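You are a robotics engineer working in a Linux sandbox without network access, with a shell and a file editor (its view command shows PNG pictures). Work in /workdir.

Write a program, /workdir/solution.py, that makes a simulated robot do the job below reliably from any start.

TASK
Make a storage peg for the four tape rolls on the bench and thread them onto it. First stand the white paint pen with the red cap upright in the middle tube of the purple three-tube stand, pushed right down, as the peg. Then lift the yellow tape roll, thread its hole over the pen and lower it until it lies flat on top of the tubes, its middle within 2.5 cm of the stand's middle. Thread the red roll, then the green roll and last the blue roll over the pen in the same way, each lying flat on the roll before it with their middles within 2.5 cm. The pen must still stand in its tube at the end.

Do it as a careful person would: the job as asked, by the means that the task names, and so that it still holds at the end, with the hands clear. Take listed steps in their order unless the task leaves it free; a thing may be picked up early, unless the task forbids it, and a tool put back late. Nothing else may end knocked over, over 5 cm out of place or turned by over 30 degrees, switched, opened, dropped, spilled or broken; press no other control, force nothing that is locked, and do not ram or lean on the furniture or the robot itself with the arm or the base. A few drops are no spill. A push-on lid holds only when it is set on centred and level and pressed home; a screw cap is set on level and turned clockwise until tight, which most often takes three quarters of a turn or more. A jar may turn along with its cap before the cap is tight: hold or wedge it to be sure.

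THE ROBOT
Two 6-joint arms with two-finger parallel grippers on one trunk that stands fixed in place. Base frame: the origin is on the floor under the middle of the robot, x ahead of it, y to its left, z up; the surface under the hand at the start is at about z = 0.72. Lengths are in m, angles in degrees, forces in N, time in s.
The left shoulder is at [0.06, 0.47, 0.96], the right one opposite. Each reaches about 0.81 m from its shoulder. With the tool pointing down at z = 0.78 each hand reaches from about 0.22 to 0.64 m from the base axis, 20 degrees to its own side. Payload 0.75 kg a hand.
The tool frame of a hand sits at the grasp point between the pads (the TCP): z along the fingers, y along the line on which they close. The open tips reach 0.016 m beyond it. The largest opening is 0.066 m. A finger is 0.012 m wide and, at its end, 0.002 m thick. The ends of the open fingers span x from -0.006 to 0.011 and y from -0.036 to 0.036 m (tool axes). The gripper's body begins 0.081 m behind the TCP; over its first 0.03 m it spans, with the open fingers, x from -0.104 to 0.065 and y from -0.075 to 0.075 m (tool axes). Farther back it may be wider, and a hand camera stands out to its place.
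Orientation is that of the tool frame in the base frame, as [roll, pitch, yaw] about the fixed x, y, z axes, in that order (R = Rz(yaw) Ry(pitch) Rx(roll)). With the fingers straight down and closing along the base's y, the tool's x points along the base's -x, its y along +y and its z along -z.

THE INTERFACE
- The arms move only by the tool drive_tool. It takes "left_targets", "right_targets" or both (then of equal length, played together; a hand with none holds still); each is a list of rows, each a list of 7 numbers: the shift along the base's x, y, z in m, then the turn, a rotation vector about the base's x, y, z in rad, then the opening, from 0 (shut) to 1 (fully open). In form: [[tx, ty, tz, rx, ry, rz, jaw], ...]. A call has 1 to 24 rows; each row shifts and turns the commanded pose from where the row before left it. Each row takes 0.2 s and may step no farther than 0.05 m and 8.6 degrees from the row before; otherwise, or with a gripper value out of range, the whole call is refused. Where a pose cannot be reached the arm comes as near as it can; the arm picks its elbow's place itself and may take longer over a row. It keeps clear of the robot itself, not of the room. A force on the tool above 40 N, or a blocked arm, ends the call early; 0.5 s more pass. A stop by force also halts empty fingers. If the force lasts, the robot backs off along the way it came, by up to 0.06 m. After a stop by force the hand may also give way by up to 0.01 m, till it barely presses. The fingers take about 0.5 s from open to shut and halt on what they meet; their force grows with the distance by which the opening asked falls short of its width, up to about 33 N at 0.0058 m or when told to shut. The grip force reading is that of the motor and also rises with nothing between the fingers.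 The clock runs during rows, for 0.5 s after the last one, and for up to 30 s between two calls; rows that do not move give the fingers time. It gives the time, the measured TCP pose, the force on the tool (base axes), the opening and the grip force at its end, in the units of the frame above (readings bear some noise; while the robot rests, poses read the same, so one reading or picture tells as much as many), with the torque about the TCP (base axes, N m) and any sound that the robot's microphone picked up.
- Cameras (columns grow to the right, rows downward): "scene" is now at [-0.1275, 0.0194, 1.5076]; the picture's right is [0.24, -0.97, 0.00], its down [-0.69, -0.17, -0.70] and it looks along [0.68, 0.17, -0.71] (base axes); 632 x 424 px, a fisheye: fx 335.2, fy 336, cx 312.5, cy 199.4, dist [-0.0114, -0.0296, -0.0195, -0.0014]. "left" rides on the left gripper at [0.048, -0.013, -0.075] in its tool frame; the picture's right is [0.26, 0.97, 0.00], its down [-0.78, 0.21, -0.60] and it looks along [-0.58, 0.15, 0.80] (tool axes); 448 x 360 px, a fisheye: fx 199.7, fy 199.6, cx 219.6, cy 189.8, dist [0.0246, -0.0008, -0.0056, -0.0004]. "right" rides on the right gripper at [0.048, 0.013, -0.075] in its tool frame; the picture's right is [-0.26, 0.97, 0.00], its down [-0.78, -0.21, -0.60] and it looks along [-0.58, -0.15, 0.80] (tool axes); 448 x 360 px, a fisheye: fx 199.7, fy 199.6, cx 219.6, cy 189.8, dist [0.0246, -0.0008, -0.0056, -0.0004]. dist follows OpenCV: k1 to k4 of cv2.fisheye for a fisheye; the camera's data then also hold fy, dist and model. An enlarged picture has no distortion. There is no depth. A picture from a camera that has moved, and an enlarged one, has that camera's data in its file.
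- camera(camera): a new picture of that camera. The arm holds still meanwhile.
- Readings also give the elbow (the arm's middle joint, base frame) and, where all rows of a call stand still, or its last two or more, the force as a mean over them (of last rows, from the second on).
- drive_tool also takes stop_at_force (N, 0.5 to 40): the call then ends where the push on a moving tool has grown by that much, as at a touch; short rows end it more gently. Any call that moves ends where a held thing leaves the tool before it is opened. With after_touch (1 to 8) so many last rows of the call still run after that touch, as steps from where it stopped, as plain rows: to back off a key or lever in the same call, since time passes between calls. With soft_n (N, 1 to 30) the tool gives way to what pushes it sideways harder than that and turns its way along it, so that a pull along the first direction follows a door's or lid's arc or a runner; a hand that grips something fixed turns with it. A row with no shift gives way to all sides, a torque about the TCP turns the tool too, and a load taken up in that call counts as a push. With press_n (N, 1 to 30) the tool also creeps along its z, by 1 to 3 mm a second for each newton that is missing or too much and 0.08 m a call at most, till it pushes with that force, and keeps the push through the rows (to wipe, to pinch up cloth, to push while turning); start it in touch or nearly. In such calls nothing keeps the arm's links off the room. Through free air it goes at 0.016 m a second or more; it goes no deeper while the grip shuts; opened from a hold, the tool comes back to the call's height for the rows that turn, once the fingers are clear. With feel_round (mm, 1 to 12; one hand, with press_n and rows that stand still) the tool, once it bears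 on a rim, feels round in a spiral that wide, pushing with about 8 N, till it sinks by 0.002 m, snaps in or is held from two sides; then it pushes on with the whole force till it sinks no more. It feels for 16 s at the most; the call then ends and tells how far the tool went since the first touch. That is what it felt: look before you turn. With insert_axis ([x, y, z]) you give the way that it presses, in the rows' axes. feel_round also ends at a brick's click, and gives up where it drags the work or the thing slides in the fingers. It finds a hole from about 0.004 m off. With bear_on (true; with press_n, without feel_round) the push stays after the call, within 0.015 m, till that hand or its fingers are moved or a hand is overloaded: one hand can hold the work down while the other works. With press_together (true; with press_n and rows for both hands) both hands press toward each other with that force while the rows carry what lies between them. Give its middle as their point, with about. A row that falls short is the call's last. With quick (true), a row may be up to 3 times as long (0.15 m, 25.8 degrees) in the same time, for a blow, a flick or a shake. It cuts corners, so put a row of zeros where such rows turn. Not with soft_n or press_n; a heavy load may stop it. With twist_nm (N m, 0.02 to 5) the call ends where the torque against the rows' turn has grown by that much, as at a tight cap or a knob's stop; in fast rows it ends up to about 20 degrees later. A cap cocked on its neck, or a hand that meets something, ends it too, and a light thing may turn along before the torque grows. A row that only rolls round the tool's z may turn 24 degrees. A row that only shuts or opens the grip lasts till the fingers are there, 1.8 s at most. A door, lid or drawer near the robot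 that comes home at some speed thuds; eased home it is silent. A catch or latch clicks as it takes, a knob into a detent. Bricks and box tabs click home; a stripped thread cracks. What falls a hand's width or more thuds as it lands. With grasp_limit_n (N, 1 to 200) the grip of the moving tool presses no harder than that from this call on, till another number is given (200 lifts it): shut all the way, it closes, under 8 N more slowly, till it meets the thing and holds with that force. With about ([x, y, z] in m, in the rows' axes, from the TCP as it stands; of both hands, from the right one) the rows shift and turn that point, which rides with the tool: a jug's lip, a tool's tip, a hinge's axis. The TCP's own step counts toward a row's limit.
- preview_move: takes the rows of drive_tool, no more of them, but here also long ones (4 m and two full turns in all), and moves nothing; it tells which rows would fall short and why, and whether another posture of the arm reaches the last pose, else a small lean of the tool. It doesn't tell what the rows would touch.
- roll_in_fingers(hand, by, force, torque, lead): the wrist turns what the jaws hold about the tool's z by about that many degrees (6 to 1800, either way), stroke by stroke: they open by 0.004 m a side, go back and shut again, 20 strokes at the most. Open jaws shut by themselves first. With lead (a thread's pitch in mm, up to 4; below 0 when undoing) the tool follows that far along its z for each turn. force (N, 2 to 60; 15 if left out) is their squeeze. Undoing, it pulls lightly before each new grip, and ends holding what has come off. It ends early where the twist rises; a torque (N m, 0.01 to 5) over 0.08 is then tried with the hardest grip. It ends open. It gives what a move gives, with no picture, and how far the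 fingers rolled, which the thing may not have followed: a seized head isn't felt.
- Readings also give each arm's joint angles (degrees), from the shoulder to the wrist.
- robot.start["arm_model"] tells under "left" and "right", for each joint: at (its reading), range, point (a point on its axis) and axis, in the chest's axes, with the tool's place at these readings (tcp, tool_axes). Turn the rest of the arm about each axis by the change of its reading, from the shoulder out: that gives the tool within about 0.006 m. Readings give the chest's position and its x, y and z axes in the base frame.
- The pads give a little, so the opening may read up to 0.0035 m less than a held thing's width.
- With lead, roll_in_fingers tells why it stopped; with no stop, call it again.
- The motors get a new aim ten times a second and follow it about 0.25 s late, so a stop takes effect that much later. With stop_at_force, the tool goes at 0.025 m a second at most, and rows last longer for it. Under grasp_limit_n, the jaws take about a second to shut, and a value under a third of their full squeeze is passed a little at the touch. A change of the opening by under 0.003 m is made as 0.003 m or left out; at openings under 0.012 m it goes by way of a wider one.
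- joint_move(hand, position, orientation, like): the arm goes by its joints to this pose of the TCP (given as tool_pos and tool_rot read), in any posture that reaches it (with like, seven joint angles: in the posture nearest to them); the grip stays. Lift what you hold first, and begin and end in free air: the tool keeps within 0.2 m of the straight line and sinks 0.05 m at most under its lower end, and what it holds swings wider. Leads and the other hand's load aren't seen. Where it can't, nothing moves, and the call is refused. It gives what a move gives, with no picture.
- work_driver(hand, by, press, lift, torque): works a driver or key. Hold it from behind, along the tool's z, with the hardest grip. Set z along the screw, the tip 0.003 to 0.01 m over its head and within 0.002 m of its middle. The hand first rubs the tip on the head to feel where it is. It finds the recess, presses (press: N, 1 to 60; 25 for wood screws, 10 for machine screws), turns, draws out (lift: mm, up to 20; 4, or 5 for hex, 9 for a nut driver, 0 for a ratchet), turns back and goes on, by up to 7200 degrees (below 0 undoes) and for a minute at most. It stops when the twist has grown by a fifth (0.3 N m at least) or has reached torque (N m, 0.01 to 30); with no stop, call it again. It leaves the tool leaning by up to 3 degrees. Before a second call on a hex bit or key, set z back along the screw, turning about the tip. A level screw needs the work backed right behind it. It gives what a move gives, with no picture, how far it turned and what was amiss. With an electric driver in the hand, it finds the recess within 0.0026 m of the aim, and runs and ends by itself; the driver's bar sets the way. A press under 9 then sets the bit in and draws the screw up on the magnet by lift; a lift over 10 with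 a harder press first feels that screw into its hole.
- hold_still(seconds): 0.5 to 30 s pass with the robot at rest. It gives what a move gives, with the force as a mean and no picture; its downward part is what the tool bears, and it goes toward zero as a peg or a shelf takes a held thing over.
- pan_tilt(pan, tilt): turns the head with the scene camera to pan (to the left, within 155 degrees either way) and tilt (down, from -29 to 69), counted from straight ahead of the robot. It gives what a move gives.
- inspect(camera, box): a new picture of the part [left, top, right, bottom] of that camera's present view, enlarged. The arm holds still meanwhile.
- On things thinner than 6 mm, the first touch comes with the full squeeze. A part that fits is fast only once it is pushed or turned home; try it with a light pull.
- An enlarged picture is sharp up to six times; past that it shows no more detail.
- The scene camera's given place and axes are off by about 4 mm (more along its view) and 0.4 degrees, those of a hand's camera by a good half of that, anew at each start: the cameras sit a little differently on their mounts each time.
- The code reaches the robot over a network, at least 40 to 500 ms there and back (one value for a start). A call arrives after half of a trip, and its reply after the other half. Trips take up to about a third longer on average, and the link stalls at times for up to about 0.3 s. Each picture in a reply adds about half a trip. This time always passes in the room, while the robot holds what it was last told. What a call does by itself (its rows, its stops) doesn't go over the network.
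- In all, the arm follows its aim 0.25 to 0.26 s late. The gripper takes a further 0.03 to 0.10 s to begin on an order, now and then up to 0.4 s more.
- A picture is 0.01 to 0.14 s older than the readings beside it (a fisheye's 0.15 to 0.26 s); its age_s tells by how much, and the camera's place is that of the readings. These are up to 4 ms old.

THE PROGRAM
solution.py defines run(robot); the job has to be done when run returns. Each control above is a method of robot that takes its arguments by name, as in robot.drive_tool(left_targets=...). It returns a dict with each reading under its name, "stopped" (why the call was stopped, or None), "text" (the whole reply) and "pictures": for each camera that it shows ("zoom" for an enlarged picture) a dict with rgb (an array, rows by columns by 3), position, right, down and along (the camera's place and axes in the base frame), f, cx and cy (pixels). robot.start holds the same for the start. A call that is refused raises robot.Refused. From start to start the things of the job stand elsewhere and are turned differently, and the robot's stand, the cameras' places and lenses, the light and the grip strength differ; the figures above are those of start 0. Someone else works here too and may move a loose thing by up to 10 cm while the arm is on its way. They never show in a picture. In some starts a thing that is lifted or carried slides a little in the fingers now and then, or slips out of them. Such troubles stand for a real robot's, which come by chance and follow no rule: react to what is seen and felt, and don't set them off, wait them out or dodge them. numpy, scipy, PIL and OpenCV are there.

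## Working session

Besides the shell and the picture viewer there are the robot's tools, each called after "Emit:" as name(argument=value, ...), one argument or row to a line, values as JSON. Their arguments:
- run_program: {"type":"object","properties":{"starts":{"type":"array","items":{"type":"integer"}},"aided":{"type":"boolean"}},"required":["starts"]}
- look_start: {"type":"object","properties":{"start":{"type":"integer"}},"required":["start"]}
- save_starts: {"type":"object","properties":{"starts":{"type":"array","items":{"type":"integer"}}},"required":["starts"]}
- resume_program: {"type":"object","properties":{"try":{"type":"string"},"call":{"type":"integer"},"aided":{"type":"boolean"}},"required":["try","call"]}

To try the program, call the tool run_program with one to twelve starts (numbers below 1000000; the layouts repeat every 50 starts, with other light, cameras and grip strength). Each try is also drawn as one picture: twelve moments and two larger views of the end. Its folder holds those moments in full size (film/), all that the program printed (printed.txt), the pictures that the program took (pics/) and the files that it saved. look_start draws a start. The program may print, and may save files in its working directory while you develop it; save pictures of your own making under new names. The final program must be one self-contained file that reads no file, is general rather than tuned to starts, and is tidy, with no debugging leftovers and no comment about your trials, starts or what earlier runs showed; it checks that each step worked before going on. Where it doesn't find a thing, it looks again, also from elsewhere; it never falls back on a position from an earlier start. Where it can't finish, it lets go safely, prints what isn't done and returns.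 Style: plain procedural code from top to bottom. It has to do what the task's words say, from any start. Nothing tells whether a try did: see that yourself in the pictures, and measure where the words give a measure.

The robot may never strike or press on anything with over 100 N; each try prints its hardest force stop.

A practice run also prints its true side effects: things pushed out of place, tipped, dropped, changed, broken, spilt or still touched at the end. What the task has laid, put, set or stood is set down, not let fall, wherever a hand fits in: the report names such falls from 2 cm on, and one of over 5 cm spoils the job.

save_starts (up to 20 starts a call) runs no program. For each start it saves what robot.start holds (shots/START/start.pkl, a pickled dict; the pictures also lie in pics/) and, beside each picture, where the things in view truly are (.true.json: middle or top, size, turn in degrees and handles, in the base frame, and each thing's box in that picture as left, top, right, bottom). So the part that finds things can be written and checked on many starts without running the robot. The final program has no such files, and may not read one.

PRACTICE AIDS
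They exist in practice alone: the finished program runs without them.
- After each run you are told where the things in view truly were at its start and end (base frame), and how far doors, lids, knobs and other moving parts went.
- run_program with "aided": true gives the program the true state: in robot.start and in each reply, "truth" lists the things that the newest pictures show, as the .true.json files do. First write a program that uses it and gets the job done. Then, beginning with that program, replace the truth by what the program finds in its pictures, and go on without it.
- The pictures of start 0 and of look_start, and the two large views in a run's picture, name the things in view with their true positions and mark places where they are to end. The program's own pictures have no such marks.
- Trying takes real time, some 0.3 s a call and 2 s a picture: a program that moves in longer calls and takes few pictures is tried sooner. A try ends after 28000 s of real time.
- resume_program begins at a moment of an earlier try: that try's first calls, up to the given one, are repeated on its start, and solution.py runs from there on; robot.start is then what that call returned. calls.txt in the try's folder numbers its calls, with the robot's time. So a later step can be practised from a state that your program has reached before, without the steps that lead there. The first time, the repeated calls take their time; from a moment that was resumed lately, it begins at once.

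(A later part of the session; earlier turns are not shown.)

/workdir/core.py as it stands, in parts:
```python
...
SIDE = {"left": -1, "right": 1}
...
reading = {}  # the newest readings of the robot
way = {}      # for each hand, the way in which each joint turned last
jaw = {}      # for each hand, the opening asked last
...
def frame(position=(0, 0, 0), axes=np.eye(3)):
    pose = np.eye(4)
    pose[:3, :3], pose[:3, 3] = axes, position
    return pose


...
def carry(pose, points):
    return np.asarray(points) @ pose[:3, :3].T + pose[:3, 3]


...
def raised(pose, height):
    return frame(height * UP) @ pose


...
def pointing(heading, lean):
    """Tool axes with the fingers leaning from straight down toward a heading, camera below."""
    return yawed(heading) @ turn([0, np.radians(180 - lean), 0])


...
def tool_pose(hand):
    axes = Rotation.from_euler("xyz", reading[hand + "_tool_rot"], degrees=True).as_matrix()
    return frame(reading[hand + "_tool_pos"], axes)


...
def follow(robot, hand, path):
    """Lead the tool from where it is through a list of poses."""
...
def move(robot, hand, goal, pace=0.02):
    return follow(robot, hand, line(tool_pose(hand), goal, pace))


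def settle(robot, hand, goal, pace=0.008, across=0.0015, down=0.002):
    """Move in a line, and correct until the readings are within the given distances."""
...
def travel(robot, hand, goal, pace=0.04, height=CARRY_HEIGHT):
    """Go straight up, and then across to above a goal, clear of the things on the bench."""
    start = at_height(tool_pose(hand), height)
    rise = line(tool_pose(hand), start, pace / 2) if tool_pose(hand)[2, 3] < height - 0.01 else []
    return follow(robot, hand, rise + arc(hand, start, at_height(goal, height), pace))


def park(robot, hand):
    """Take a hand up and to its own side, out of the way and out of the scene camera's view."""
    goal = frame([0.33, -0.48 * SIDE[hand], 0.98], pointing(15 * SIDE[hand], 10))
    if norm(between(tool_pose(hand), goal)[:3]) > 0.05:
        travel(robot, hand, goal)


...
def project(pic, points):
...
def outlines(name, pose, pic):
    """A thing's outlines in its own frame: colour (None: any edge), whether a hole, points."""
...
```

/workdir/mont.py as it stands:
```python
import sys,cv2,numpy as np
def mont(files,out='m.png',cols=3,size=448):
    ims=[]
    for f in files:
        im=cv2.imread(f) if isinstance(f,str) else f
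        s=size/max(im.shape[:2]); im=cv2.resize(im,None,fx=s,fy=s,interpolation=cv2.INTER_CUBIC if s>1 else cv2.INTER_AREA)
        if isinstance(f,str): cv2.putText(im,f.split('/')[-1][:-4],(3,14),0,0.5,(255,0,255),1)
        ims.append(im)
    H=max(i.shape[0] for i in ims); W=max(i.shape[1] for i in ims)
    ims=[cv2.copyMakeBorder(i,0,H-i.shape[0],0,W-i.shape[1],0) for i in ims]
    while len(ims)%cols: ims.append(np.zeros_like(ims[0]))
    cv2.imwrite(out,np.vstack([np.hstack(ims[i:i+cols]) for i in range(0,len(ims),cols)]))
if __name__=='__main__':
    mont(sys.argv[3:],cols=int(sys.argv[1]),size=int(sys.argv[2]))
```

Emit:
run_program(
  starts=[6,11,23,10],
  aided=true,
)

```text
start 6: the program ran to its end; ended at 271 s after 200 calls; force stops 8, the hardest at 52 N; side effects: none; picture: runs/012_start6/film.png
truly, at the start (base frame, m): paint pen middle [0.259, -0.02, 0.728], turned -90.0 degrees; paint pen stand middle well top [0.4, -0.068, 0.728], turned 90.0 degrees; tape roll middle [0.279, 0.142, 0.73], turned 64.0 degrees; assembly bench top [0.61, -0.05, 0.72], turned 0.0 degrees; tape roll middle [0.268, -0.139, 0.73], turned -83.0 degrees; tape roll middle [0.454, 0.323, 0.73], turned -180.0 degrees; masking tape middle [0.401, -0.204, 0.726], turned 0.0 degrees; printed mount middle [0.51, 0.115, 0.729], turned -88.0 degrees; paint pot cap middle [0.575, 0.225, 0.772], turned -92.0 degrees; paint pot middle [0.575, 0.225, 0.747], turned -92.0 degrees; printed mount middle [0.57, 0.12, 0.729], turned -95.0 degrees; paint pen stand middle [0.4, -0.068, 0.744], turned 90.0 degrees; paint pot cap middle [0.625, 0.195, 0.772], turned -88.0 degrees; ball bearing middle [0.505, -0.185, 0.723], turned -92.0 degrees; brass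 insert middle [0.575, 0.04, 0.726], turned -95.0 degrees; paint pot cap middle [0.63, 0.25, 0.772], turned -95.0 degrees
truly, at the end (base frame, m): paint pen middle [0.403, -0.066, 0.789], turned -176.0 degrees; paint pen stand middle well top [0.4, -0.067, 0.728], turned 90.0 degrees; tape roll middle [0.272, 0.145, 0.73], turned 59.0 degrees; assembly bench top [0.61, -0.05, 0.72], turned 0.0 degrees; tape roll middle [0.268, -0.139, 0.73], turned -83.0 degrees; tape roll middle [0.454, 0.323, 0.73], turned -180.0 degrees; masking tape middle [0.401, -0.204, 0.726], turned 0.0 degrees; game turret middle [0.44, 0.6, 0.748], turned -95.0 degrees; game turret middle [0.38, 0.66, 0.748], turned -88.0 degrees; printed vase middle [0.552, 0.48, 0.765], turned 0.0 degrees; printed vase middle [0.551, 0.371, 0.765], turned 20.0 degrees; leather key tag middle [0.53, -0.48, 0.722], turned -88.0 degrees; badge front middle [0.512, -0.385, 0.723], turned -88.0 degrees; toy rocket middle [0.53, 0.62, 0.757], turned -95.0 degrees; leather key tag middle [0.58, -0.475, 0.722], turned -95.0 degrees; badge back middle [0.512, -0.3, 0.723], turned -88.0 degrees
truly, parts that move: insert press power switch turns from 0 (shut) to 24 (open) degrees: -0 at the start, -0 to -0 on the way, -0 at the end
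..........................................................................................................................................................................
............................................................................................................................................................................................................................................................................................................
............................................................................................................................................................................................................................................................................................................
............................................................................................................................................................................................................................................................................................................
EVENTS ['pen'] ['rej-pen#9', 'rej-pen#10', 'rej-pen#11', 'rej-pen#14', 'lay_down(right)#32', 'shift_over(pen)#32', 'TEXT#90', 'STOP#90', 'TEXT#91', 'TEXT#92', 'pick_up(yellow)#92', 'TEXT#93', 'TEXT#96', 'TEXT#97', 'TEXT#99', 'TEXT#101', 'TEXT#102', 'TEXT#103', 'TEXT#104', 'TEXT#105', 'STOP#105', 'TEXT#106', 'TEXT#107', 'pick_up(yellow)#107', 'TEXT#108', 'TEXT#111', 'TEXT#112', 'TEXT#114', 'TEXT#116', 'TEXT#117', 'TEXT#118', 'TEXT#119', 'TEXT#120', 'TEXT#121', 'STOP#121', 'TEXT#122', 'TEXT#123', 'pick_up(yellow)#123', 'TEXT#124', 'TEXT#127', 'TEXT#128', 'TEXT#130', 'TEXT#132', 'TEXT#133', 'TEXT#134', 'TEXT#135', 'TEXT#136', 'TEXT#137', 'STOP#137', 'TEXT#138', 'TEXT#139', 'pick_up(yellow)#139', 'TEXT#140', 'TEXT#143', 'TEXT#144',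 'TEXT#146', 'TEXT#148', 'TEXT#149', 'TEXT#150', 'TEXT#151', 'TEXT#152', 'TEXT#153', 'TEXT#154', 'STOP#154', 'TEXT#155', 'TEXT#156', 'pick_up(yellow)#156', 'TEXT#157', 'TEXT#160', 'TEXT#161', 'TEXT#163', 'TEXT#165', 'TEXT#166', 'TEXT#167', 'TEXT#168', 'STOP#168', 'TEXT#169', 'TEXT#170', 'pick_up(yellow)#170', 'TEXT#171', 'TEXT#174', 'TEXT#175', 'TEXT#177', 'TEXT#179', 'TEXT#180', 'TEXT#181', 'TEXT#182', 'STOP#182', 'TEXT#183', 'TEXT#184', 'pick_up(yellow)#184', 'TEXT#185', 'TEXT#188', 'TEXT#189', 'TEXT#191', 'TEXT#193', 'TEXT#194', 'TEXT#195', 'TEXT#196', 'TEXT#197', 'STOP#197', 'TEXT#198', 'TEXT#199', 'pick_up(yellow)#199', 'TEXT#200', 'put_in_place(yellow)#200'] real 483 cpu 13

start 11: the program ran to its end; ended at 436 s after 276 calls; force stops 5, the hardest at 46 N; side effects: none; picture: runs/012_start11/film.png
truly, at the start (base frame, m): paint pen middle [0.309, 0.03, 0.728], turned -90.0 degrees; paint pen stand middle well top [0.455, 0.09, 0.728], turned 90.0 degrees; tape roll middle [0.316, 0.23, 0.73], turned -174.0 degrees; assembly bench top [0.66, 0.0, 0.72], turned 0.0 degrees; tape roll middle [0.31, -0.042, 0.73], turned 5.0 degrees; tape roll middle [0.515, 0.269, 0.73], turned -40.0 degrees; masking tape middle [0.45, -0.2, 0.726], turned 0.0 degrees; ball bearing middle [0.555, -0.135, 0.723], turned -92.0 degrees; idler wheel middle [0.562, -0.05, 0.729], turned -88.0 degrees; ball bearing middle [0.595, -0.15, 0.723], turned -88.0 degrees; paint pen stand middle [0.455, 0.09, 0.744], turned 90.0 degrees; paint pen cap middle [0.255, 0.03, 0.728], turned -90.0 degrees; badge back middle [0.562, -0.25, 0.723], turned -88.0 degrees; ball bearing middle [0.63, -0.13, 0.723], turned -95.0 degrees; paint pot cap middle [0.625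, 0.275, 0.772], turned -92.0 degrees; idler wheel middle [0.63, -0.03, 0.729], turned -95.0 degrees
truly, at the end (base frame, m): paint pen middle [0.454, 0.088, 0.789], turned -8.0 degrees; paint pen stand middle well top [0.455, 0.09, 0.728], turned 90.0 degrees; tape roll middle [0.454, 0.089, 0.778], turned -171.0 degrees; assembly bench top [0.66, 0.0, 0.72], turned 0.0 degrees; tape roll middle [0.453, 0.089, 0.798], turned -34.0 degrees; tape roll middle [0.451, 0.088, 0.818], turned -56.0 degrees; masking tape middle [0.456, 0.089, 0.834], turned 72.0 degrees; game turret middle [0.49, 0.65, 0.748], turned -95.0 degrees; game turret middle [0.43, 0.71, 0.748], turned -88.0 degrees; printed vase middle [0.602, 0.53, 0.765], turned 0.0 degrees; printed vase middle [0.601, 0.421, 0.765], turned 20.0 degrees; sponge middle [0.39, -0.73, 0.736]; leather key tag middle [0.58, -0.43, 0.722], turned -88.0 degrees; badge front middle [0.562, -0.335, 0.723], turned -88.0 degrees; paint pen middle [0.49, -0.711, 0.728], turned 0.0 degrees; toy rocket middle [0.58, 0.67, 0.757], turned -95.0 degrees
truly, parts that move: insert press power switch turns from 0 (shut) to 24 (open) degrees: -0 at the start, -0 to -0 on the way, -0 at the end
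........
............................................................................................................................................................................................................................................................................................................
EVENTS ['pen', 'yellow', 'red', 'green', 'blue'] ['TEXT#21', 'STOP#21', 'TEXT#22', 'TEXT#23', 'pick_up(pen)#23', 'shift_over(pen)#23', 'TEXT#24', 'TEXT#29', 'TEXT#30', 'TEXT#32', 'TEXT#34', 'TEXT#35', 'TEXT#36', 'TEXT#37', 'TEXT#38', 'TEXT#39', 'TEXT#40', 'TEXT#41', 'TEXT#42', 'TEXT#43', 'TEXT#44', 'TEXT#45', 'TEXT#46', 'TEXT#47', 'lay_down(left)#47', 'shift_over(pen)#47', 'TEXT#48', 'TEXT#49', 'TEXT#54', 'TEXT#55', 'TEXT#57', 'TEXT#59', 'TEXT#60', 'TEXT#61', 'TEXT#62', 'TEXT#63', 'TEXT#64', 'TEXT#65', 'TEXT#66', 'TEXT#67', 'TEXT#68', 'TEXT#71', 'TEXT#72', 'TEXT#75', 'TEXT#76', 'TEXT#77', 'TEXT#80', 'TEXT#81', 'TEXT#84', 'TEXT#87', 'TEXT#88', 'TEXT#89', 'TEXT#90', 'TEXT#93', 'TEXT#96', 'TEXT#97', 'TEXT#99', 'TEXT#101', 'TEXT#102', 'TEXT#103', 'TEXT#104', 'TEXT#105', 'TEXT#106', 'TEXT#107', 'TEXT#110', 'TEXT#113', 'TEXT#114', 'TEXT#115', 'TEXT#118', 'TEXT#121', 'TEXT#122', 'TEXT#123', 'TEXT#126', 'TEXT#129', 'TEXT#130', 'TEXT#132', 'TEXT#134', 'TEXT#135', 'TEXT#136', 'TEXT#137', 'TEXT#138', 'TEXT#139', 'TEXT#140', 'TEXT#141', 'STOP#141', 'TEXT#142', 'TEXT#143', 'pick_up(red)#143', 'TEXT#144', 'TEXT#145', 'TEXT#148', 'TEXT#149', 'TEXT#151', 'TEXT#153', 'TEXT#154', 'TEXT#155', 'TEXT#156', 'TEXT#157', 'TEXT#158', 'TEXT#159', 'TEXT#160', 'TEXT#161', 'TEXT#162', 'TEXT#163', 'TEXT#166', 'TEXT#167', 'TEXT#168', 'TEXT#169', 'TEXT#172', 'TEXT#173', 'TEXT#176', 'TEXT#179', 'TEXT#180', 'TEXT#181', 'TEXT#184', 'TEXT#187', 'TEXT#188', 'TEXT#190', 'TEXT#192', 'TEXT#193', 'TEXT#194',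 'TEXT#195', 'TEXT#196', 'TEXT#197', 'TEXT#198', 'STOP#198', 'TEXT#199', 'TEXT#200', 'TEXT#203', 'TEXT#206', 'TEXT#209', 'TEXT#210', 'TEXT#213', 'TEXT#216', 'TEXT#217', 'TEXT#218', 'TEXT#221', 'TEXT#224', 'TEXT#225', 'TEXT#227', 'TEXT#229', 'TEXT#230', 'TEXT#231', 'TEXT#232', 'TEXT#233', 'TEXT#234', 'STOP#234', 'TEXT#235', 'TEXT#236', 'pick_up(blue)#236', 'TEXT#237', 'TEXT#240', 'TEXT#241', 'TEXT#243', 'TEXT#245', 'TEXT#246', 'TEXT#247', 'TEXT#248', 'TEXT#249', 'TEXT#250', 'TEXT#251', 'STOP#251', 'TEXT#252', 'TEXT#253', 'TEXT#254', 'TEXT#257', 'TEXT#258', 'TEXT#259', 'TEXT#262', 'TEXT#263', 'TEXT#264', 'TEXT#265', 'TEXT#268', 'TEXT#271', 'TEXT#272', 'TEXT#273', 'TEXT#276'] real 961 cpu 23

start 23: the program ran to its end; ended at 137 s after 106 calls; force stops 4, the hardest at 49 N; side effects: none; picture: runs/012_start23/film.png
truly, at the start (base frame, m): paint pen middle [0.359, 0.08, 0.728], turned -90.0 degrees; paint pen stand middle well top [0.518, 0.115, 0.728], turned 90.0 degrees; tape roll middle [0.392, 0.294, 0.73], turned -66.0 degrees; assembly bench top [0.71, 0.05, 0.72], turned 0.0 degrees; tape roll middle [0.4, -0.1, 0.73], turned 0.0 degrees; tape roll middle [0.526, 0.374, 0.73], turned -31.0 degrees; masking tape middle [0.515, -0.188, 0.726], turned 83.0 degrees; printed mount middle [0.61, 0.215, 0.729], turned -88.0 degrees; paint pot cap middle [0.675, 0.325, 0.772], turned -92.0 degrees; paint pen stand middle [0.518, 0.115, 0.744], turned 90.0 degrees; paint pen cap middle [0.305, 0.08, 0.728], turned -90.0 degrees; paint pot middle [0.675, 0.325, 0.747], turned -92.0 degrees; printed mount middle [0.67, 0.22, 0.729], turned -95.0 degrees; paint pot cap middle [0.725, 0.295, 0.772], turned -88.0 degrees; paint pot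 cap middle [0.73, 0.35, 0.772], turned -95.0 degrees; printed vase middle [0.651, 0.471, 0.765], turned 20.0 degrees
truly, at the end (base frame, m): paint pen middle [0.359, 0.08, 0.728], turned -90.0 degrees; paint pen stand middle well top [0.518, 0.115, 0.728], turned 90.0 degrees; tape roll middle [0.392, 0.294, 0.73], turned -66.0 degrees; assembly bench top [0.71, 0.05, 0.72], turned 0.0 degrees; tape roll middle [0.4, -0.1, 0.73], turned 0.0 degrees; tape roll middle [0.526, 0.374, 0.73], turned -31.0 degrees; masking tape middle [0.515, -0.188, 0.726], turned 83.0 degrees; sponge middle [0.44, -0.68, 0.736]; paint pen middle [0.54, -0.661, 0.728], turned 0.0 degrees; game turret middle [0.54, 0.7, 0.748], turned -95.0 degrees; printed vase middle [0.651, 0.471, 0.765], turned 20.0 degrees; game turret middle [0.48, 0.76, 0.748], turned -88.0 degrees; printed vase middle [0.652, 0.58, 0.765], turned 0.0 degrees; test cube middle [0.63, -0.57, 0.73], turned -88.0 degrees; paint pen cap middle [0.54, -0.715, 0.729], turned 0.0 degrees; leather key tag middle [0.63, -0.38, 0.722], turned -88.0 degrees
.............................................................................................................................................................
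............................................................................................................................................................................................................................................................................................................
............................................................................................................................................................................................................................................................................................................
............................................................................................................................................................................................................................................................................................................
............................................................................................................................................................................................................................................................................................................
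............................................................................................................................................................................................................................................................................................................
EVENTS [] ['rej-pen#12', 'pick_up(pen)#12', 'TEXT#26', 'STOP#26', 'TEXT#27', 'TEXT#28', 'pick_up(pen)#28', 'TEXT#29', 'TEXT#34', 'TEXT#35', 'TEXT#37', 'TEXT#39', 'TEXT#40', 'TEXT#41', 'TEXT#42', 'TEXT#43', 'STOP#43', 'TEXT#44', 'TEXT#45', 'pick_up(pen)#45', 'TEXT#46', 'TEXT#51', 'TEXT#52', 'rej-pen#53', 'pick_up(pen)#53', 'TEXT#54', 'TEXT#59', 'TEXT#60', 'TEXT#62', 'TEXT#64', 'TEXT#65', 'TEXT#66', 'TEXT#67', 'TEXT#68', 'TEXT#69', 'STOP#69', 'TEXT#70', 'TEXT#71', 'pick_up(pen)#71', 'TEXT#72', 'TEXT#77', 'TEXT#78', 'TEXT#80', 'TEXT#82', 'TEXT#83', 'TEXT#84', 'TEXT#85', 'TEXT#86', 'TEXT#87', 'STOP#87', 'TEXT#88', 'TEXT#89', 'pick_up(pen)#89', 'TEXT#90', 'TEXT#95', 'TEXT#96', 'rej-pen#97', 'pick_up(pen)#97', 'TEXT#98', 'TEXT#103', 'TEXT#104', 'rej-pen#105', 'pick_up(pen)#105', 'TEXT#106', 'put_in_place(pen)#106'] real 232 cpu 10

start 10: the program ran to its end; ended at 108 s after 69 calls; force stops 0; side effects: none; picture: runs/012_start10/film.png
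truly, at the start (base frame, m): paint pen middle [0.359, 0.03, 0.728], turned -90.0 degrees; paint pen stand middle well top [0.521, -0.036, 0.728], turned 90.0 degrees; tape roll middle [0.362, 0.247, 0.73], turned 92.0 degrees; assembly bench top [0.71, 0.0, 0.72], turned 0.0 degrees; tape roll middle [0.4, -0.15, 0.73], turned 0.0 degrees; tape roll middle [0.542, 0.274, 0.73], turned 171.0 degrees; masking tape middle [0.505, -0.281, 0.726], turned 87.0 degrees; paint pen stand middle [0.521, -0.036, 0.744], turned 90.0 degrees; paint pen cap middle [0.305, 0.03, 0.728], turned -90.0 degrees; ball bearing middle [0.605, -0.135, 0.723], turned -92.0 degrees; badge back middle [0.612, -0.25, 0.723], turned -88.0 degrees; printed mount middle [0.61, 0.165, 0.729], turned -88.0 degrees; idler wheel middle [0.612, -0.05, 0.729], turned -88.0 degrees; ball bearing middle [0.645, -0.15, 0.723], turned -88.0 degrees; badge front middle [0.612, -0.335, 0.723], turned -88.0 degrees; paint pot cap middle [0.675, 0.275, 0.772], turned -92.0 degrees
truly, at the end (base frame, m): paint pen middle [0.359, 0.03, 0.728], turned -90.0 degrees; paint pen stand middle well top [0.521, -0.036, 0.728], turned 90.0 degrees; tape roll middle [0.362, 0.247, 0.73], turned 92.0 degrees; assembly bench top [0.71, 0.0, 0.72], turned 0.0 degrees; tape roll middle [0.4, -0.15, 0.73], turned 0.0 degrees; tape roll middle [0.542, 0.274, 0.73], turned 171.0 degrees; masking tape middle [0.505, -0.281, 0.726], turned 87.0 degrees; game turret middle [0.54, 0.65, 0.748], turned -95.0 degrees; game turret middle [0.48, 0.71, 0.748], turned -88.0 degrees; sponge middle [0.44, -0.73, 0.736]; brass eyelet middle [0.625, -0.495, 0.722], turned -95.0 degrees; printed vase middle [0.652, 0.53, 0.765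], turned 0.0 degrees; printed vase middle [0.651, 0.421, 0.765], turned 20.0 degrees; leather key tag middle [0.63, -0.43, 0.722], turned -88.0 degrees; paint pen middle [0.54, -0.711, 0.728], turned 0.0 degrees; badge front middle [0.612, -0.335, 0.723], turned -88.0 degrees
 w0.0659
   #67 t102.4 r n5 p[0.3192, 0.0251, 0.8239] q[75, 45, 0, 76, -48, 58, 102] F[0.5, 3.2, 4.4] w0.0659
 [68] locate pen sup 0.07 REJECTED [423.8  90.3 701.1] ax[-57.3   0.6  -1. ] d[  1.6  63.4 -33.6  -0.   -0.5  -0.5]
<pick_up False
   #69 t107.5 r n21 p[0.3323, -0.4755, 0.9899] q[-4, -20, 0, 124, 5, 68, -20] F[11.9, -0.1, 1.2] w0.0659
<put_in_place False
Not done: pen
............................................................................................................................................................................................................................................................................................................
............................................................................................................................................................................................................................................................................................................
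............................................................................................................................................................................................................................................................................................................
............................................................................................................................................................................................................................................................................................................
............................................................................................................................................................................................................................................................................................................
............................................................................................................................................................................................................................................................................................................
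EVENTS [] ['rej-pen#12', 'pick_up(pen)#12', 'rej-pen#20', 'pick_up(pen)#20', 'rej-pen#28', 'pick_up(pen)#28', 'rej-pen#36', 'pick_up(pen)#36', 'rej-pen#44', 'pick_up(pen)#44', 'rej-pen#52', 'pick_up(pen)#52', 'rej-pen#60', 'pick_up(pen)#60', 'rej-pen#68', 'pick_up(pen)#68', 'put_in_place(pen)#69'] real 190 cpu 9
```

```bash
cd /workdir; sed -n '/GRIP yellow/,+22p' runs/012_start6/printed.txt | head -26 | cut -c1-330; echo; sed -n '/GRIP pen/,+30p' runs/012_start23/printed.txt | head -38 | cut -c1-260;  python3 mont.py 4 400 runs/012_start10/pics/012_*.png runs/012_start10/pics/020_*.png runs/012_start23/pics/012_*.png runs/012_start23/pics/020_*.png runs/012_start23/pics/022_*.png runs/012_start6/pics/08[3-9]_*.png
```

```text
GRIP yellow left z [0.64, 0.0, -0.77] x [-0.77, 0.0, -0.64] heading -90 cost 3.7
>pick_up ['yellow', 'left', np.int64(-90)] call 80
   #81 t105.6 l n13 p[0.3147, 0.1815, 0.9233] q[32, 1, 0, 127, 54, 42, -96] F[-9.9, 6.9, 1.3] w0.0659
   #82 t107.5 l n6 p[0.3141, 0.1783, 0.819] q[33, 17, 0, 131, 80, 33, -128] F[2.3, 0.0, 5.5] w0.0659
 [83] locate yellow sup 1.00 [266.1 145.2 721.3] ax[-0.5 -1.3 57.3] d[-12.9  -5.3  -8.7   1.3  -0.5  -0.1]
   #84 t108.9 l n3 p[0.3054, 0.1561, 0.7647] q[38, 28, 0, 129, 96, 30, -143] F[-6.6, 6.1, 8.4] w0.0659
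 [85] locate yellow sup 0.89 [265.9 140.  723.6] ax[-0.4 -0.9 57.3] d[-0.2 -5.2  2.3 -0.4  0.1 -1.9]
   #86 t110.3 l n2 p[0.3056, 0.1553, 0.7636] q[38, 28, 0, 129, 97, 30, -143] F[-5.6, 4.9, 7.5] w0.034
   #87 t111.3 l n2 p[0.3038, 0.1486, 0.7558] q[39, 30, 0, 128, 100, 30, -145] F[-5.2, 7.2, 8.4] w0.034
   #88 t112.7 l n4 p[0.3045, 0.1434, 0.7373] q[40, 34, 0, 127, 107, 30, -152] F[-8.9, 15.6, 22.9] w0.0344
   #89 t113.5 l n1 p[0.3052, 0.1421, 0.7371] q[40, 34, 0, 127, 106, 30, -152] F[-14.0, 20.5, 29.6] w0.0348
   #90 t114.4 l n1 p[0.3052, 0.1416, 0.7373] q[40, 34, 0, 127, 106, 30, -152] F[1.7, -3.4, 0.2] w0.034 STOP stopped in row 1 (left hand): the force on the tool passed its limit at 40 N (the readings are from after the stop); the commanded pose is now the measured one
   TEXT ['stops so far: 1, the hardest at 40 N', 'stopped in row 1 (left hand): the force on the tool passed its limit at 40 N (the readings are from after the stop); the commanded pose is now the measured one']
   #91 t115.4 l n2 p[0.3051, 0.1417, 0.7373] q[39, 34, 0, 127, 106, 30, -152] F[1.7, -2.6, 0.9] w0.034
   TEXT ['stops so far: 1, the hardest at 40 N']
   #92 t117.6 l n8 p[0.3005, 0.1548, 0.7887] q[38, 23, 0, 130, 90, 30, -135] F[7.9, -7.2, -12.1] w0.034
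   TEXT ['stops so far: 1, the hardest at 40 N']
<pick_up False
   #93 t122.4 l n21 p[0.3344, 0.475, 0.9845] q[-3, -20, 0, 126, 2, 65, -20] F[11.5, -0.1, -1.0] w0.034
   TEXT ['stops so far: 1, the hardest at 40 N']
>find ['stand'] call 93
 [95] locate stand sup 0.93 [398.1 -62.8 726.5] ax[-0.3  0.2 57.3] d[-6.9 -0.3  6.5 -0.2 -0.3  0.3]
<find True
GRIP yellow left z [0.64, 0.0, -0.77] x [-0.77, 0.0, -0.64] heading -90 cost 3.7
>pick_up ['yellow', 'left', np.int64(-90)] call 95
   #96 t126.6 l n14 p[0.3172, 0.1822, 0.9226] q[32, 1, 0, 127, 55, 42, -97] F[-1.5, 3.0, 4.8] w0.0659

GRIP pen left z [-0.82, 0.0, -0.57] x [-0.57, 0.0, 0.82] heading 0 cost 2.4
>pick_up ['pen', 'left', 0] call 9
   #10 t11.1 l n15 p[0.3204, 0.0769, 0.9171] q[70, 20, 0, 98, -42, 57, 92] F[-5.1, 14.4, -0.2] w0.066
   #11 t12.7 l n5 p[0.3206, 0.0816, 0.8258] q[70, 29, 0, 105, -50, 45, 106] F[0.8, -2.7, 5.8] w0.066
 [12] locate pen sup 0.09 REJECTED [420.7  81.6 740.9] ax[-57.2  -3.7  -0.7] d[ 3.8  4.6  8.8 -0.  -0.3  3.6]
<pick_up False
   #13 t17.6 l n20 p[0.3297, 0.4745, 0.981] q[-4, -20, 0, 126, 5, 66, -20] F[13.7, -1.4, 0.2] w0.066
>find ['stand'] call 13
 [15] locate stand sup 0.99 [514.1 112.3 723.2] ax[-0.5  0.1 57.3] d[-8.4 -5.2  3.2 -0.1 -0.5  0.2]
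<find True
>find ['pen'] call 15
 [17] locate pen sup 0.94 [417.5  77.  731.8] ax[-57.3  -0.   -0.8] d[-5.7 -2.2  3.7  0.3 -0.8  0. ]
<find True
GRIP pen left z [-0.82, 0.0, -0.57] x [-0.57, 0.0, 0.82] heading 0 cost 2.4
>pick_up ['pen', 'left', 0] call 17
   #18 t22.5 l n15 p[0.3219, 0.0853, 0.9156] q[70, 19, 0, 100, -42, 56, 92] F[-5.2, 13.0, 2.5] w0.066
   #19 t24.1 l n5 p[0.3181, 0.0737, 0.8248] q[71, 30, 0, 103, -51, 46, 107] F[1.7, -2.9, 5.5] w0.066
 [20] locate pen sup 0.95 [424.9  99.6 714.8] ax[-57.1  -4.    3. ] d[  7.4  22.6 -17.    0.2   3.8   3.9]
   #21 t25.6 l n4 p[0.341, 0.0948, 0.7658] q[65, 37, 0, 103, -51, 40, 109] F[-6.5, 10.7, 5.6] w0.066
 [22] locate pen sup 0.92 [430.5 102.5 717.7] ax[-57.   -4.7   3. ] d[5.7 2.8 2.9 0.4 0.  0.7]
   #23 t27.0 l n2 p[0.3416, 0.0943, 0.7654] q[65, 37, 0, 103, -51, 39, 110] F[-5.5, 8.1, 6.9] w0.034
   #24 t27.9 l n2 p[0.3518, 0.0966, 0.7541] q[64, 39, 0, 102, -52, 39, 110] F[-7.0, 10.8, 6.5] w0.034
   #25 t29.3 l n4 p[0.3552, 0.0937, 0.7385] q[64, 42, 0, 100, -54, 38, 112] F[-17.3, 20.8, 24.5] w0.0362
   #26 t30.4 l n2 p[0.3557, 0.0935, 0.7386] q[64, 42, 0, 100, -54, 38, 113] F[-1.3, 0.8, 2.9] w0.0349 STOP stopped in row 2 (left hand): the force on the tool passed its limit at 40 N (the readings are from after the stop); the commanded pose is now the measur
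   TEXT ['stops so far: 1, the hardest at 40 N', 'stopped in row 2 (left hand): the force on the tool passed its limit at 40 N (the readings are from after the stop); the commanded pose is now the measured one']
   #27 t31.4 l n2 p[0.3557, 0.0936, 0.7386] q[64, 42, 0, 100, -54, 38, 113] F[0.1, 0.0, 1.5] w0.0347
   TEXT ['stops so far: 1, the hardest at 40 N']
   #28 t33.5 l n8 p[0.3455, 0.0956, 0.7921] q[65, 34, 0, 102, -48, 43, 106] F[7.1, -12.3, -8.8] w0.034
   TEXT ['stops so far: 1, the hardest at 40 N']
<pick_up False
   #29 t38.5 l n21 p[0.332, 0.471, 0.9923] q[-4, -20, 0, 124, 5, 68, -20] F[13.5, -0.4, 0.7] w0.034
GRIP pen left z [-0.82, 0.0, -0.57] x [-0.57, 0.0, 0.82] heading 0 cost 2.4
>pick_up ['pen', 'left', 0] call 33
   #34 t43.2 l n14 p[0.316, 0.084, 0.9158] q[70, 19, 0, 100, -42, 57, 93] F[-5.2, 14.1, 0.2] w0.066
   TEXT ['stops so far: 1, the hardest at 40 N']
   #35 t44.8 l n5 p[0.3225, 0.0753, 0.8232] q[70, 30, 0, 103, -50, 46, 106] F[-0.5, -3.5, 5.2] w0.066
   TEXT ['stops so far: 1, the hardest at 40 N']
 [36] locate pen sup 0.92 [426.4 100.3 718. ] ax[-57.1  -4.1   2.4] d[  9.3  23.3 -13.6   0.3   2.9   4. ][ WARN:0@0.011] global loadsave.cpp:275 findDecoder imread_('runs/012_start10/pics/012_*.png'): can't open/read file: check file path/integrity
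Traceback (most recent call last):
  File "/workdir/mont.py", line 14, in <module>
    mont(sys.argv[3:],cols=int(sys.argv[1]),size=int(sys.argv[2]))
    ~~~~^^^^^^^^^^^^^^^^^^^^^^^^^^^^^^^^^^^^^^^^^^^^^^^^^^^^^^^^^^
  File "/workdir/mont.py", line 6, in mont
    s=size/max(im.shape[:2]); im=cv2.resize(im,None,fx=s,fy=s,interpolation=cv2.INTER_CUBIC if s>1 else cv2.INTER_AREA)
               ^^^^^^^^
AttributeError: 'NoneType' object has no attribute 'shape'
```

View /workdir/m.png

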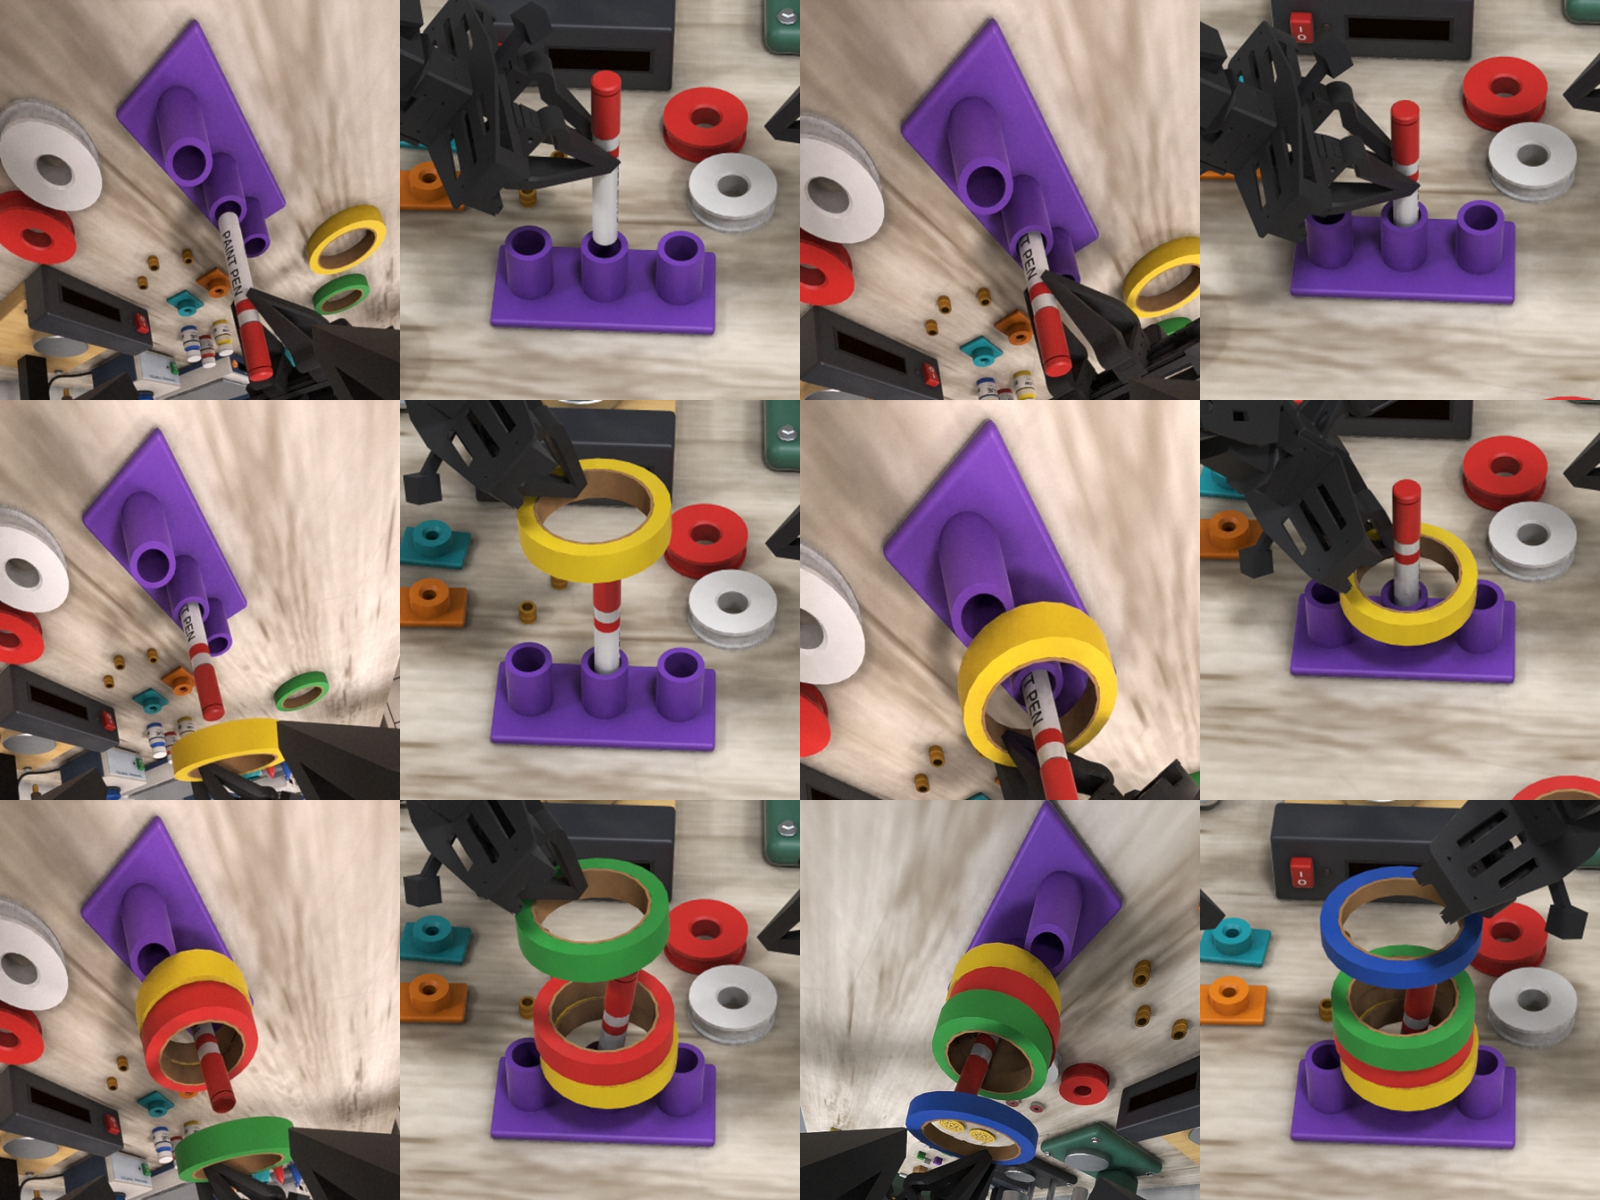

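```bash
cd /workdir && cat > view.py <<'E'
import sys,pickle,glob
from core import *
from mont import mont
def load(run):
    L=pickle.load(open(f'runs/{run}/log.pkl','rb'))
    for l in L:
        for p in l['pics']:
            if p['rgb'].ndim<3: p['rgb']=np.float32(cv2.imdecode(p['rgb'],1))
    return L
def draw(pic,items,label=''):
    im=np.uint8(pic['rgb'][...,::-1]).copy()
    for name,pose,col in items:
        for c,h,o in outlines(name,pose,pic):
            cv2.polylines(im,[np.int32(np.clip(project(pic,carry(pose,o)),-3000,3000)*16)],True,col,1,cv2.LINE_AA,4)
    cv2.putText(im,label,(3,14),0,0.5,(255,0,255),2)
    return im
if __name__=='__main__':
    ims=[]
    for a in sys.argv[1:]:
        run,ids=a.split(':'); ids=ids.split(',')
        for l in load(run):
            if any(str(p['id']) in ids or f"{p['id']}{l['name']}" in ids for p in l['pics']):
                for p in l['pics']: ims.append(draw(p,[(l['name'],l['guess'],(0,255,255)),(l['name'],l['pose'],(0,255,0))],f"{run[4:]} {p['id']} {l['name']} {l['sup']:.2f}"))
    mont(ims,'m.png',min(4,len(ims)),400)
E
python3 view.py 012_start10:12,20 012_start23:12,20,22 012_start6:83,85,14; grep -n "STOP" -B7 runs/012_start11/printed.txt | grep -v TEXT | cut -c1-150 | head -60
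```

```text
19- [14] locate pen sup 0.93 [369.9  44.7 718.9] ax[-57.1  -2.    4. ] d[ 3.8 -1.7  3.2  0.4 -0.6  0.2]
20-   #15 t22.2 l n2 p[0.2923, 0.0451, 0.7677] q[67, 39, 0, 92, -20, 45, 83] F[-6.4, 15.1, 4.8] w0.034
21-   #16 t23.4 l n2 p[0.2977, 0.0428, 0.7582] q[67, 41, 0, 90, -22, 45, 83] F[-6.3, 13.1, 5.8] w0.034
22-   #17 t25.0 l n4 p[0.3012, 0.0424, 0.7353] q[67, 44, 0, 90, -22, 43, 84] F[-7.9, 15.6, 9.0] w0.0343
23-   #18 t26.1 l n1 p[0.3015, 0.0419, 0.7354] q[67, 44, 0, 90, -22, 42, 85] F[-3.4, 4.8, 12.8] w0.0354
24-   #19 t27.2 l n1 p[0.3014, 0.0417, 0.7354] q[67, 44, 0, 90, -22, 42, 85] F[-5.4, 11.2, 13.8] w0.0354
25-   #20 t28.2 l n1 p[0.3015, 0.0417, 0.7353] q[67, 44, 0, 90, -22, 42, 85] F[-6.4, 12.9, 19.2] w0.0356
26:   #21 t29.4 l n2 p[0.3008, 0.0413, 0.7352] q[67, 44, 0, 90, -23, 43, 85] F[3.3, -10.6, -1.3] w0.0274 STOP stopped in row 1 (left hand): the force 
--
271-   #138 t217.8 l n1 p[0.3547, -0.0838, 0.7336] q[67, 56, 0, 74, -47, 22, 66] F[-10.0, 19.3, 16.8] w0.0338
273-   #139 t219.1 l n1 p[0.3549, -0.0843, 0.7336] q[67, 56, 0, 73, -47, 22, 67] F[-8.6, 15.8, 13.2] w0.034
275-   #140 t220.1 l n1 p[0.355, -0.0844, 0.734] q[67, 56, 0, 73, -45, 22, 65] F[-7.7, 11.4, 14.1] w0.034
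277:   #141 t221.2 l n2 p[0.3569, -0.0834, 0.7338] q[67, 56, 0, 73, -46, 22, 65] F[-0.8, 3.2, 1.7] w0.0272 STOP stopped in row 1 (left hand): the forc
--
389-   #195 t309.9 l n1 p[0.5569, 0.2974, 0.7436] q[7, 45, 0, 98, 76, 34, -117] F[-18.0, 6.2, 16.7] w0.0334
391-   #196 t311.0 l n1 p[0.5578, 0.2981, 0.7436] q[7, 45, 0, 98, 76, 33, -117] F[-8.6, 6.3, 16.7] w0.0346
393-   #197 t312.0 l n1 p[0.5575, 0.2981, 0.7436] q[7, 45, 0, 98, 76, 33, -117] F[-3.8, 6.4, 13.3] w0.0341
395:   #198 t313.1 l n2 p[0.5572, 0.2965, 0.7437] q[8, 45, 0, 98, 76, 33, -117] F[0.0, -1.2, -0.7] w0.0121 STOP stopped in row 1 (left hand): the forc
--
464-   #231 t363.0 r n3 p[0.4297, -0.2347, 0.7367] q[48, 39, 0, 113, -74, 37, 133] F[-15.5, -11.1, 18.8] w0.0334
466-   #232 t364.0 r n1 p[0.43, -0.2338, 0.7367] q[48, 39, 0, 113, -75, 37, 134] F[-22.7, -11.7, 27.2] w0.0356
468-   #233 t365.1 r n1 p[0.4303, -0.2334, 0.7366] q[48, 39, 0, 113, -75, 37, 134] F[-23.5, -6.4, 30.5] w0.0365
470:   #234 t366.2 r n1 p[0.4299, -0.2336, 0.7369] q[48, 39, 0, 113, -75, 37, 134] F[-1.5, 1.3, 2.9] w0.0346 STOP stopped in row 1 (right hand): the f
--
498-   #248 t390.9 r n1 p[0.432, -0.2342, 0.7368] q[48, 39, 0, 113, -76, 37, 135] F[-12.0, -3.4, 18.6] w0.0352
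500-   #249 t391.9 r n1 p[0.4318, -0.2342, 0.7366] q[48, 39, 0, 113, -76, 37, 134] F[-14.3, -9.3, 21.2] w0.0347
502-   #250 t393.0 r n1 p[0.432, -0.2339, 0.7366] q[48, 39, 0, 113, -75, 37, 133] F[-14.8, -8.8, 22.8] w0.0343
504:   #251 t394.1 r n2 p[0.432, -0.2333, 0.7369] q[48, 39, 0, 113, -75, 37, 133] F[-0.6, 0.0, 1.6] w0.0236 STOP stopped in row 1 (right hand): the fo
--
560-Done.
561-..................................................................................................................................................
562-..................................................................................................................................................
563-..................................................................................................................................................
564-..................................................................................................................................................
565-..................................................................................................................................................
566-..................................................................................................................................................
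```

View /workdir/m.png

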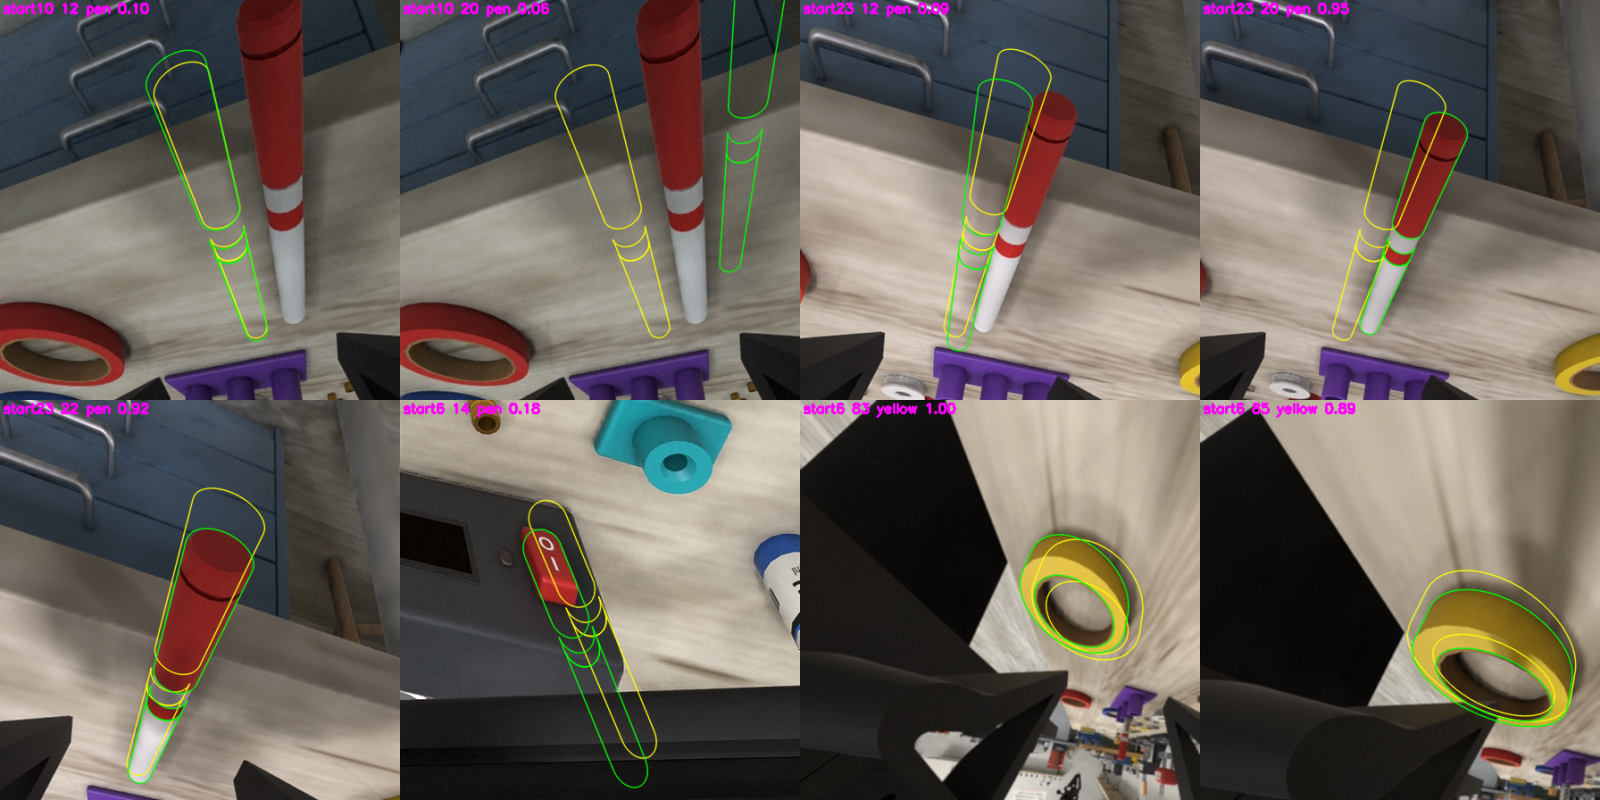

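```bash
cd /workdir && sed '/^def run(robot)/,$d' core.py > base.py && cat base.py > solution.py && cat >> solution.py <<'E'
def run(robot):
    reading.update(robot.start)
    for hand in SIDE:
        way[hand], jaw[hand] = np.zeros(6), 0.5
        park(robot,hand)
    def st(h): return f"z{reading[h+'_tool_pos'][2]*1000:.1f} xy{np.round(np.array(reading[h+'_tool_pos'][:2])*1000,1)} F{reading[h+'_contact_force']}"
    for hand,x,y,hd in (('right',0.38,-0.42,30),('right',0.5,-0.42,60),('right',0.36,-0.25,70),('left',0.42,0.45,-60),('left',0.38,0.13,-30)):
        g=frame([x,y,0.738],pointing(hd,40))
        travel(robot,hand,g)
        for mode in ('guard5','guard8','steps'):
            settle(robot,hand,raised(g,0.04),0.02,0.005,0.006)
            settle(robot,hand,raised(g,0.018))
            print(hand,x,y,mode,'start',st(hand))
            if mode=='steps':
                p=tool_pose(hand)
                for i in range(1,12):
                    ok=follow(robot,hand,[raised(tool_pose(hand),-0.003)])
                    print('    ',round((p[2,3]-0.003*i)*1000,1),st(hand),ok)
                    if not ok or tool_pose(hand)[2,3]-(p[2,3]-0.003*i)>0.005: break
            else:
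                move(robot,hand,raised(tool_pose(hand),-0.005),0.005)
                print('    pre',st(hand))
                reading.update(robot.drive_tool(**{hand+'_targets':[[0,0,-0.0012,0,0,0,jaw[hand]]]*22},stop_at_force=int(mode[-1])))
                print('    end',st(hand),str(reading['stopped'])[:110])
        park(robot,hand)
    print('\n'.join(['.'*300]*6))
E
```

```text
(no output)
```

Emit:
run_program(
  starts=[23],
  aided=true,
)

```text
start 23: the program ran to its end; ended at 169 s after 120 calls; force stops 0; side effects: none; picture: runs/013_start23/film.png
truly, at the start (base frame, m): paint pen middle [0.359, 0.08, 0.728], turned -90.0 degrees; paint pen stand middle well top [0.518, 0.115, 0.728], turned 90.0 degrees; tape roll middle [0.392, 0.294, 0.73], turned -66.0 degrees; assembly bench top [0.71, 0.05, 0.72], turned 0.0 degrees; tape roll middle [0.4, -0.1, 0.73], turned 0.0 degrees; tape roll middle [0.526, 0.374, 0.73], turned -31.0 degrees; masking tape middle [0.515, -0.188, 0.726], turned 83.0 degrees; printed mount middle [0.61, 0.215, 0.729], turned -88.0 degrees; paint pot cap middle [0.675, 0.325, 0.772], turned -92.0 degrees; paint pen stand middle [0.518, 0.115, 0.744], turned 90.0 degrees; paint pen cap middle [0.305, 0.08, 0.728], turned -90.0 degrees; paint pot middle [0.675, 0.325, 0.747], turned -92.0 degrees; printed mount middle [0.67, 0.22, 0.729], turned -95.0 degrees; paint pot cap middle [0.725, 0.295, 0.772], turned -88.0 degrees; paint pot cap middle [0.73, 0.35, 0.772], turned -95.0 degrees; printed vase middle [0.651, 0.471, 0.765], turned 20.0 degrees
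truly, at the end (base frame, m): paint pen middle [0.359, 0.08, 0.728], turned -90.0 degrees; paint pen stand middle well top [0.518, 0.115, 0.728], turned 90.0 degrees; tape roll middle [0.392, 0.294, 0.73], turned -66.0 degrees; assembly bench top [0.71, 0.05, 0.72], turned 0.0 degrees; tape roll middle [0.4, -0.1, 0.73], turned 0.0 degrees; tape roll middle [0.526, 0.374, 0.73], turned -31.0 degrees; masking tape middle [0.515, -0.188, 0.726], turned 83.0 degrees; sponge middle [0.44, -0.68, 0.736]; paint pen middle [0.54, -0.661, 0.728], turned 0.0 degrees; game turret middle [0.54, 0.7, 0.748], turned -95.0 degrees; printed vase middle [0.651, 0.471, 0.765], turned 20.0 degrees; game turret middle [0.48, 0.76, 0.748], turned -88.0 degrees; test cube middle [0.63, -0.57, 0.73], turned -88.0 degrees; printed vase middle [0.652, 0.58, 0.765], turned 0.0 degrees; paint pen cap middle [0.54, -0.715, 0.729], turned 0.0 degrees; leather key tag middle [0.63, -0.38, 0.722], turned -88.0 degrees
truly, parts that move: bench scale tare button slides from 0 (shut) to 3 (open) mm: -0 at the start, -0 to -0 on the way, -0 at the end; insert press power switch turns from 0 (shut) to 24 (open) degrees: -0 at the start, -0 to -0 on the way, -0 at the end
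l
left 0.38 0.13 guard8 start z754.1 xy[378.7 130.5] F[-1.9, 1.1, -1.8]
    pre z749.0 xy[378.1 131.1] F[-6.9, 7.7, 8.8]
    end z742.1 xy[378.  131.9] F[-4.1, 2.3, -1.1] stopped in row 9 (left hand): the force on the tool changed by as much as was asked; the commanded pose now li
left 0.38 0.13 steps start z754.5 xy[379.2 129.9] F[-5.2, 6.6, 8.6]
     751.5 z752.4 xy[379.  128.7] F[-7.3, 7.4, 8.4] True
     748.5 z749.1 xy[378.1 129. ] F[-5.4, 7.9, 8.4] True
     745.5 z746.3 xy[378.2 128.7] F[-5.8, 8.2, 9.4] True
     742.5 z743.8 xy[378.4 128.3] F[-6.4, 6.6, 9.3] True
     739.5 z742.1 xy[378.7 127.7] F[-4.1, 5.3, 10.0] True
     736.5 z742.3 xy[379.4 126.8] F[-8.8, 8.5, 16.9] True
............................................................................................................................................................................................................................................................................................................
............................................................................................................................................................................................................................................................................................................
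............................................................................................................................................................................................................................................................................................................
............................................................................................................................................................................................................................................................................................................
............................................................................................................................................................................................................................................................................................................
............................................................................................................................................................................................................................................................................................................
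```

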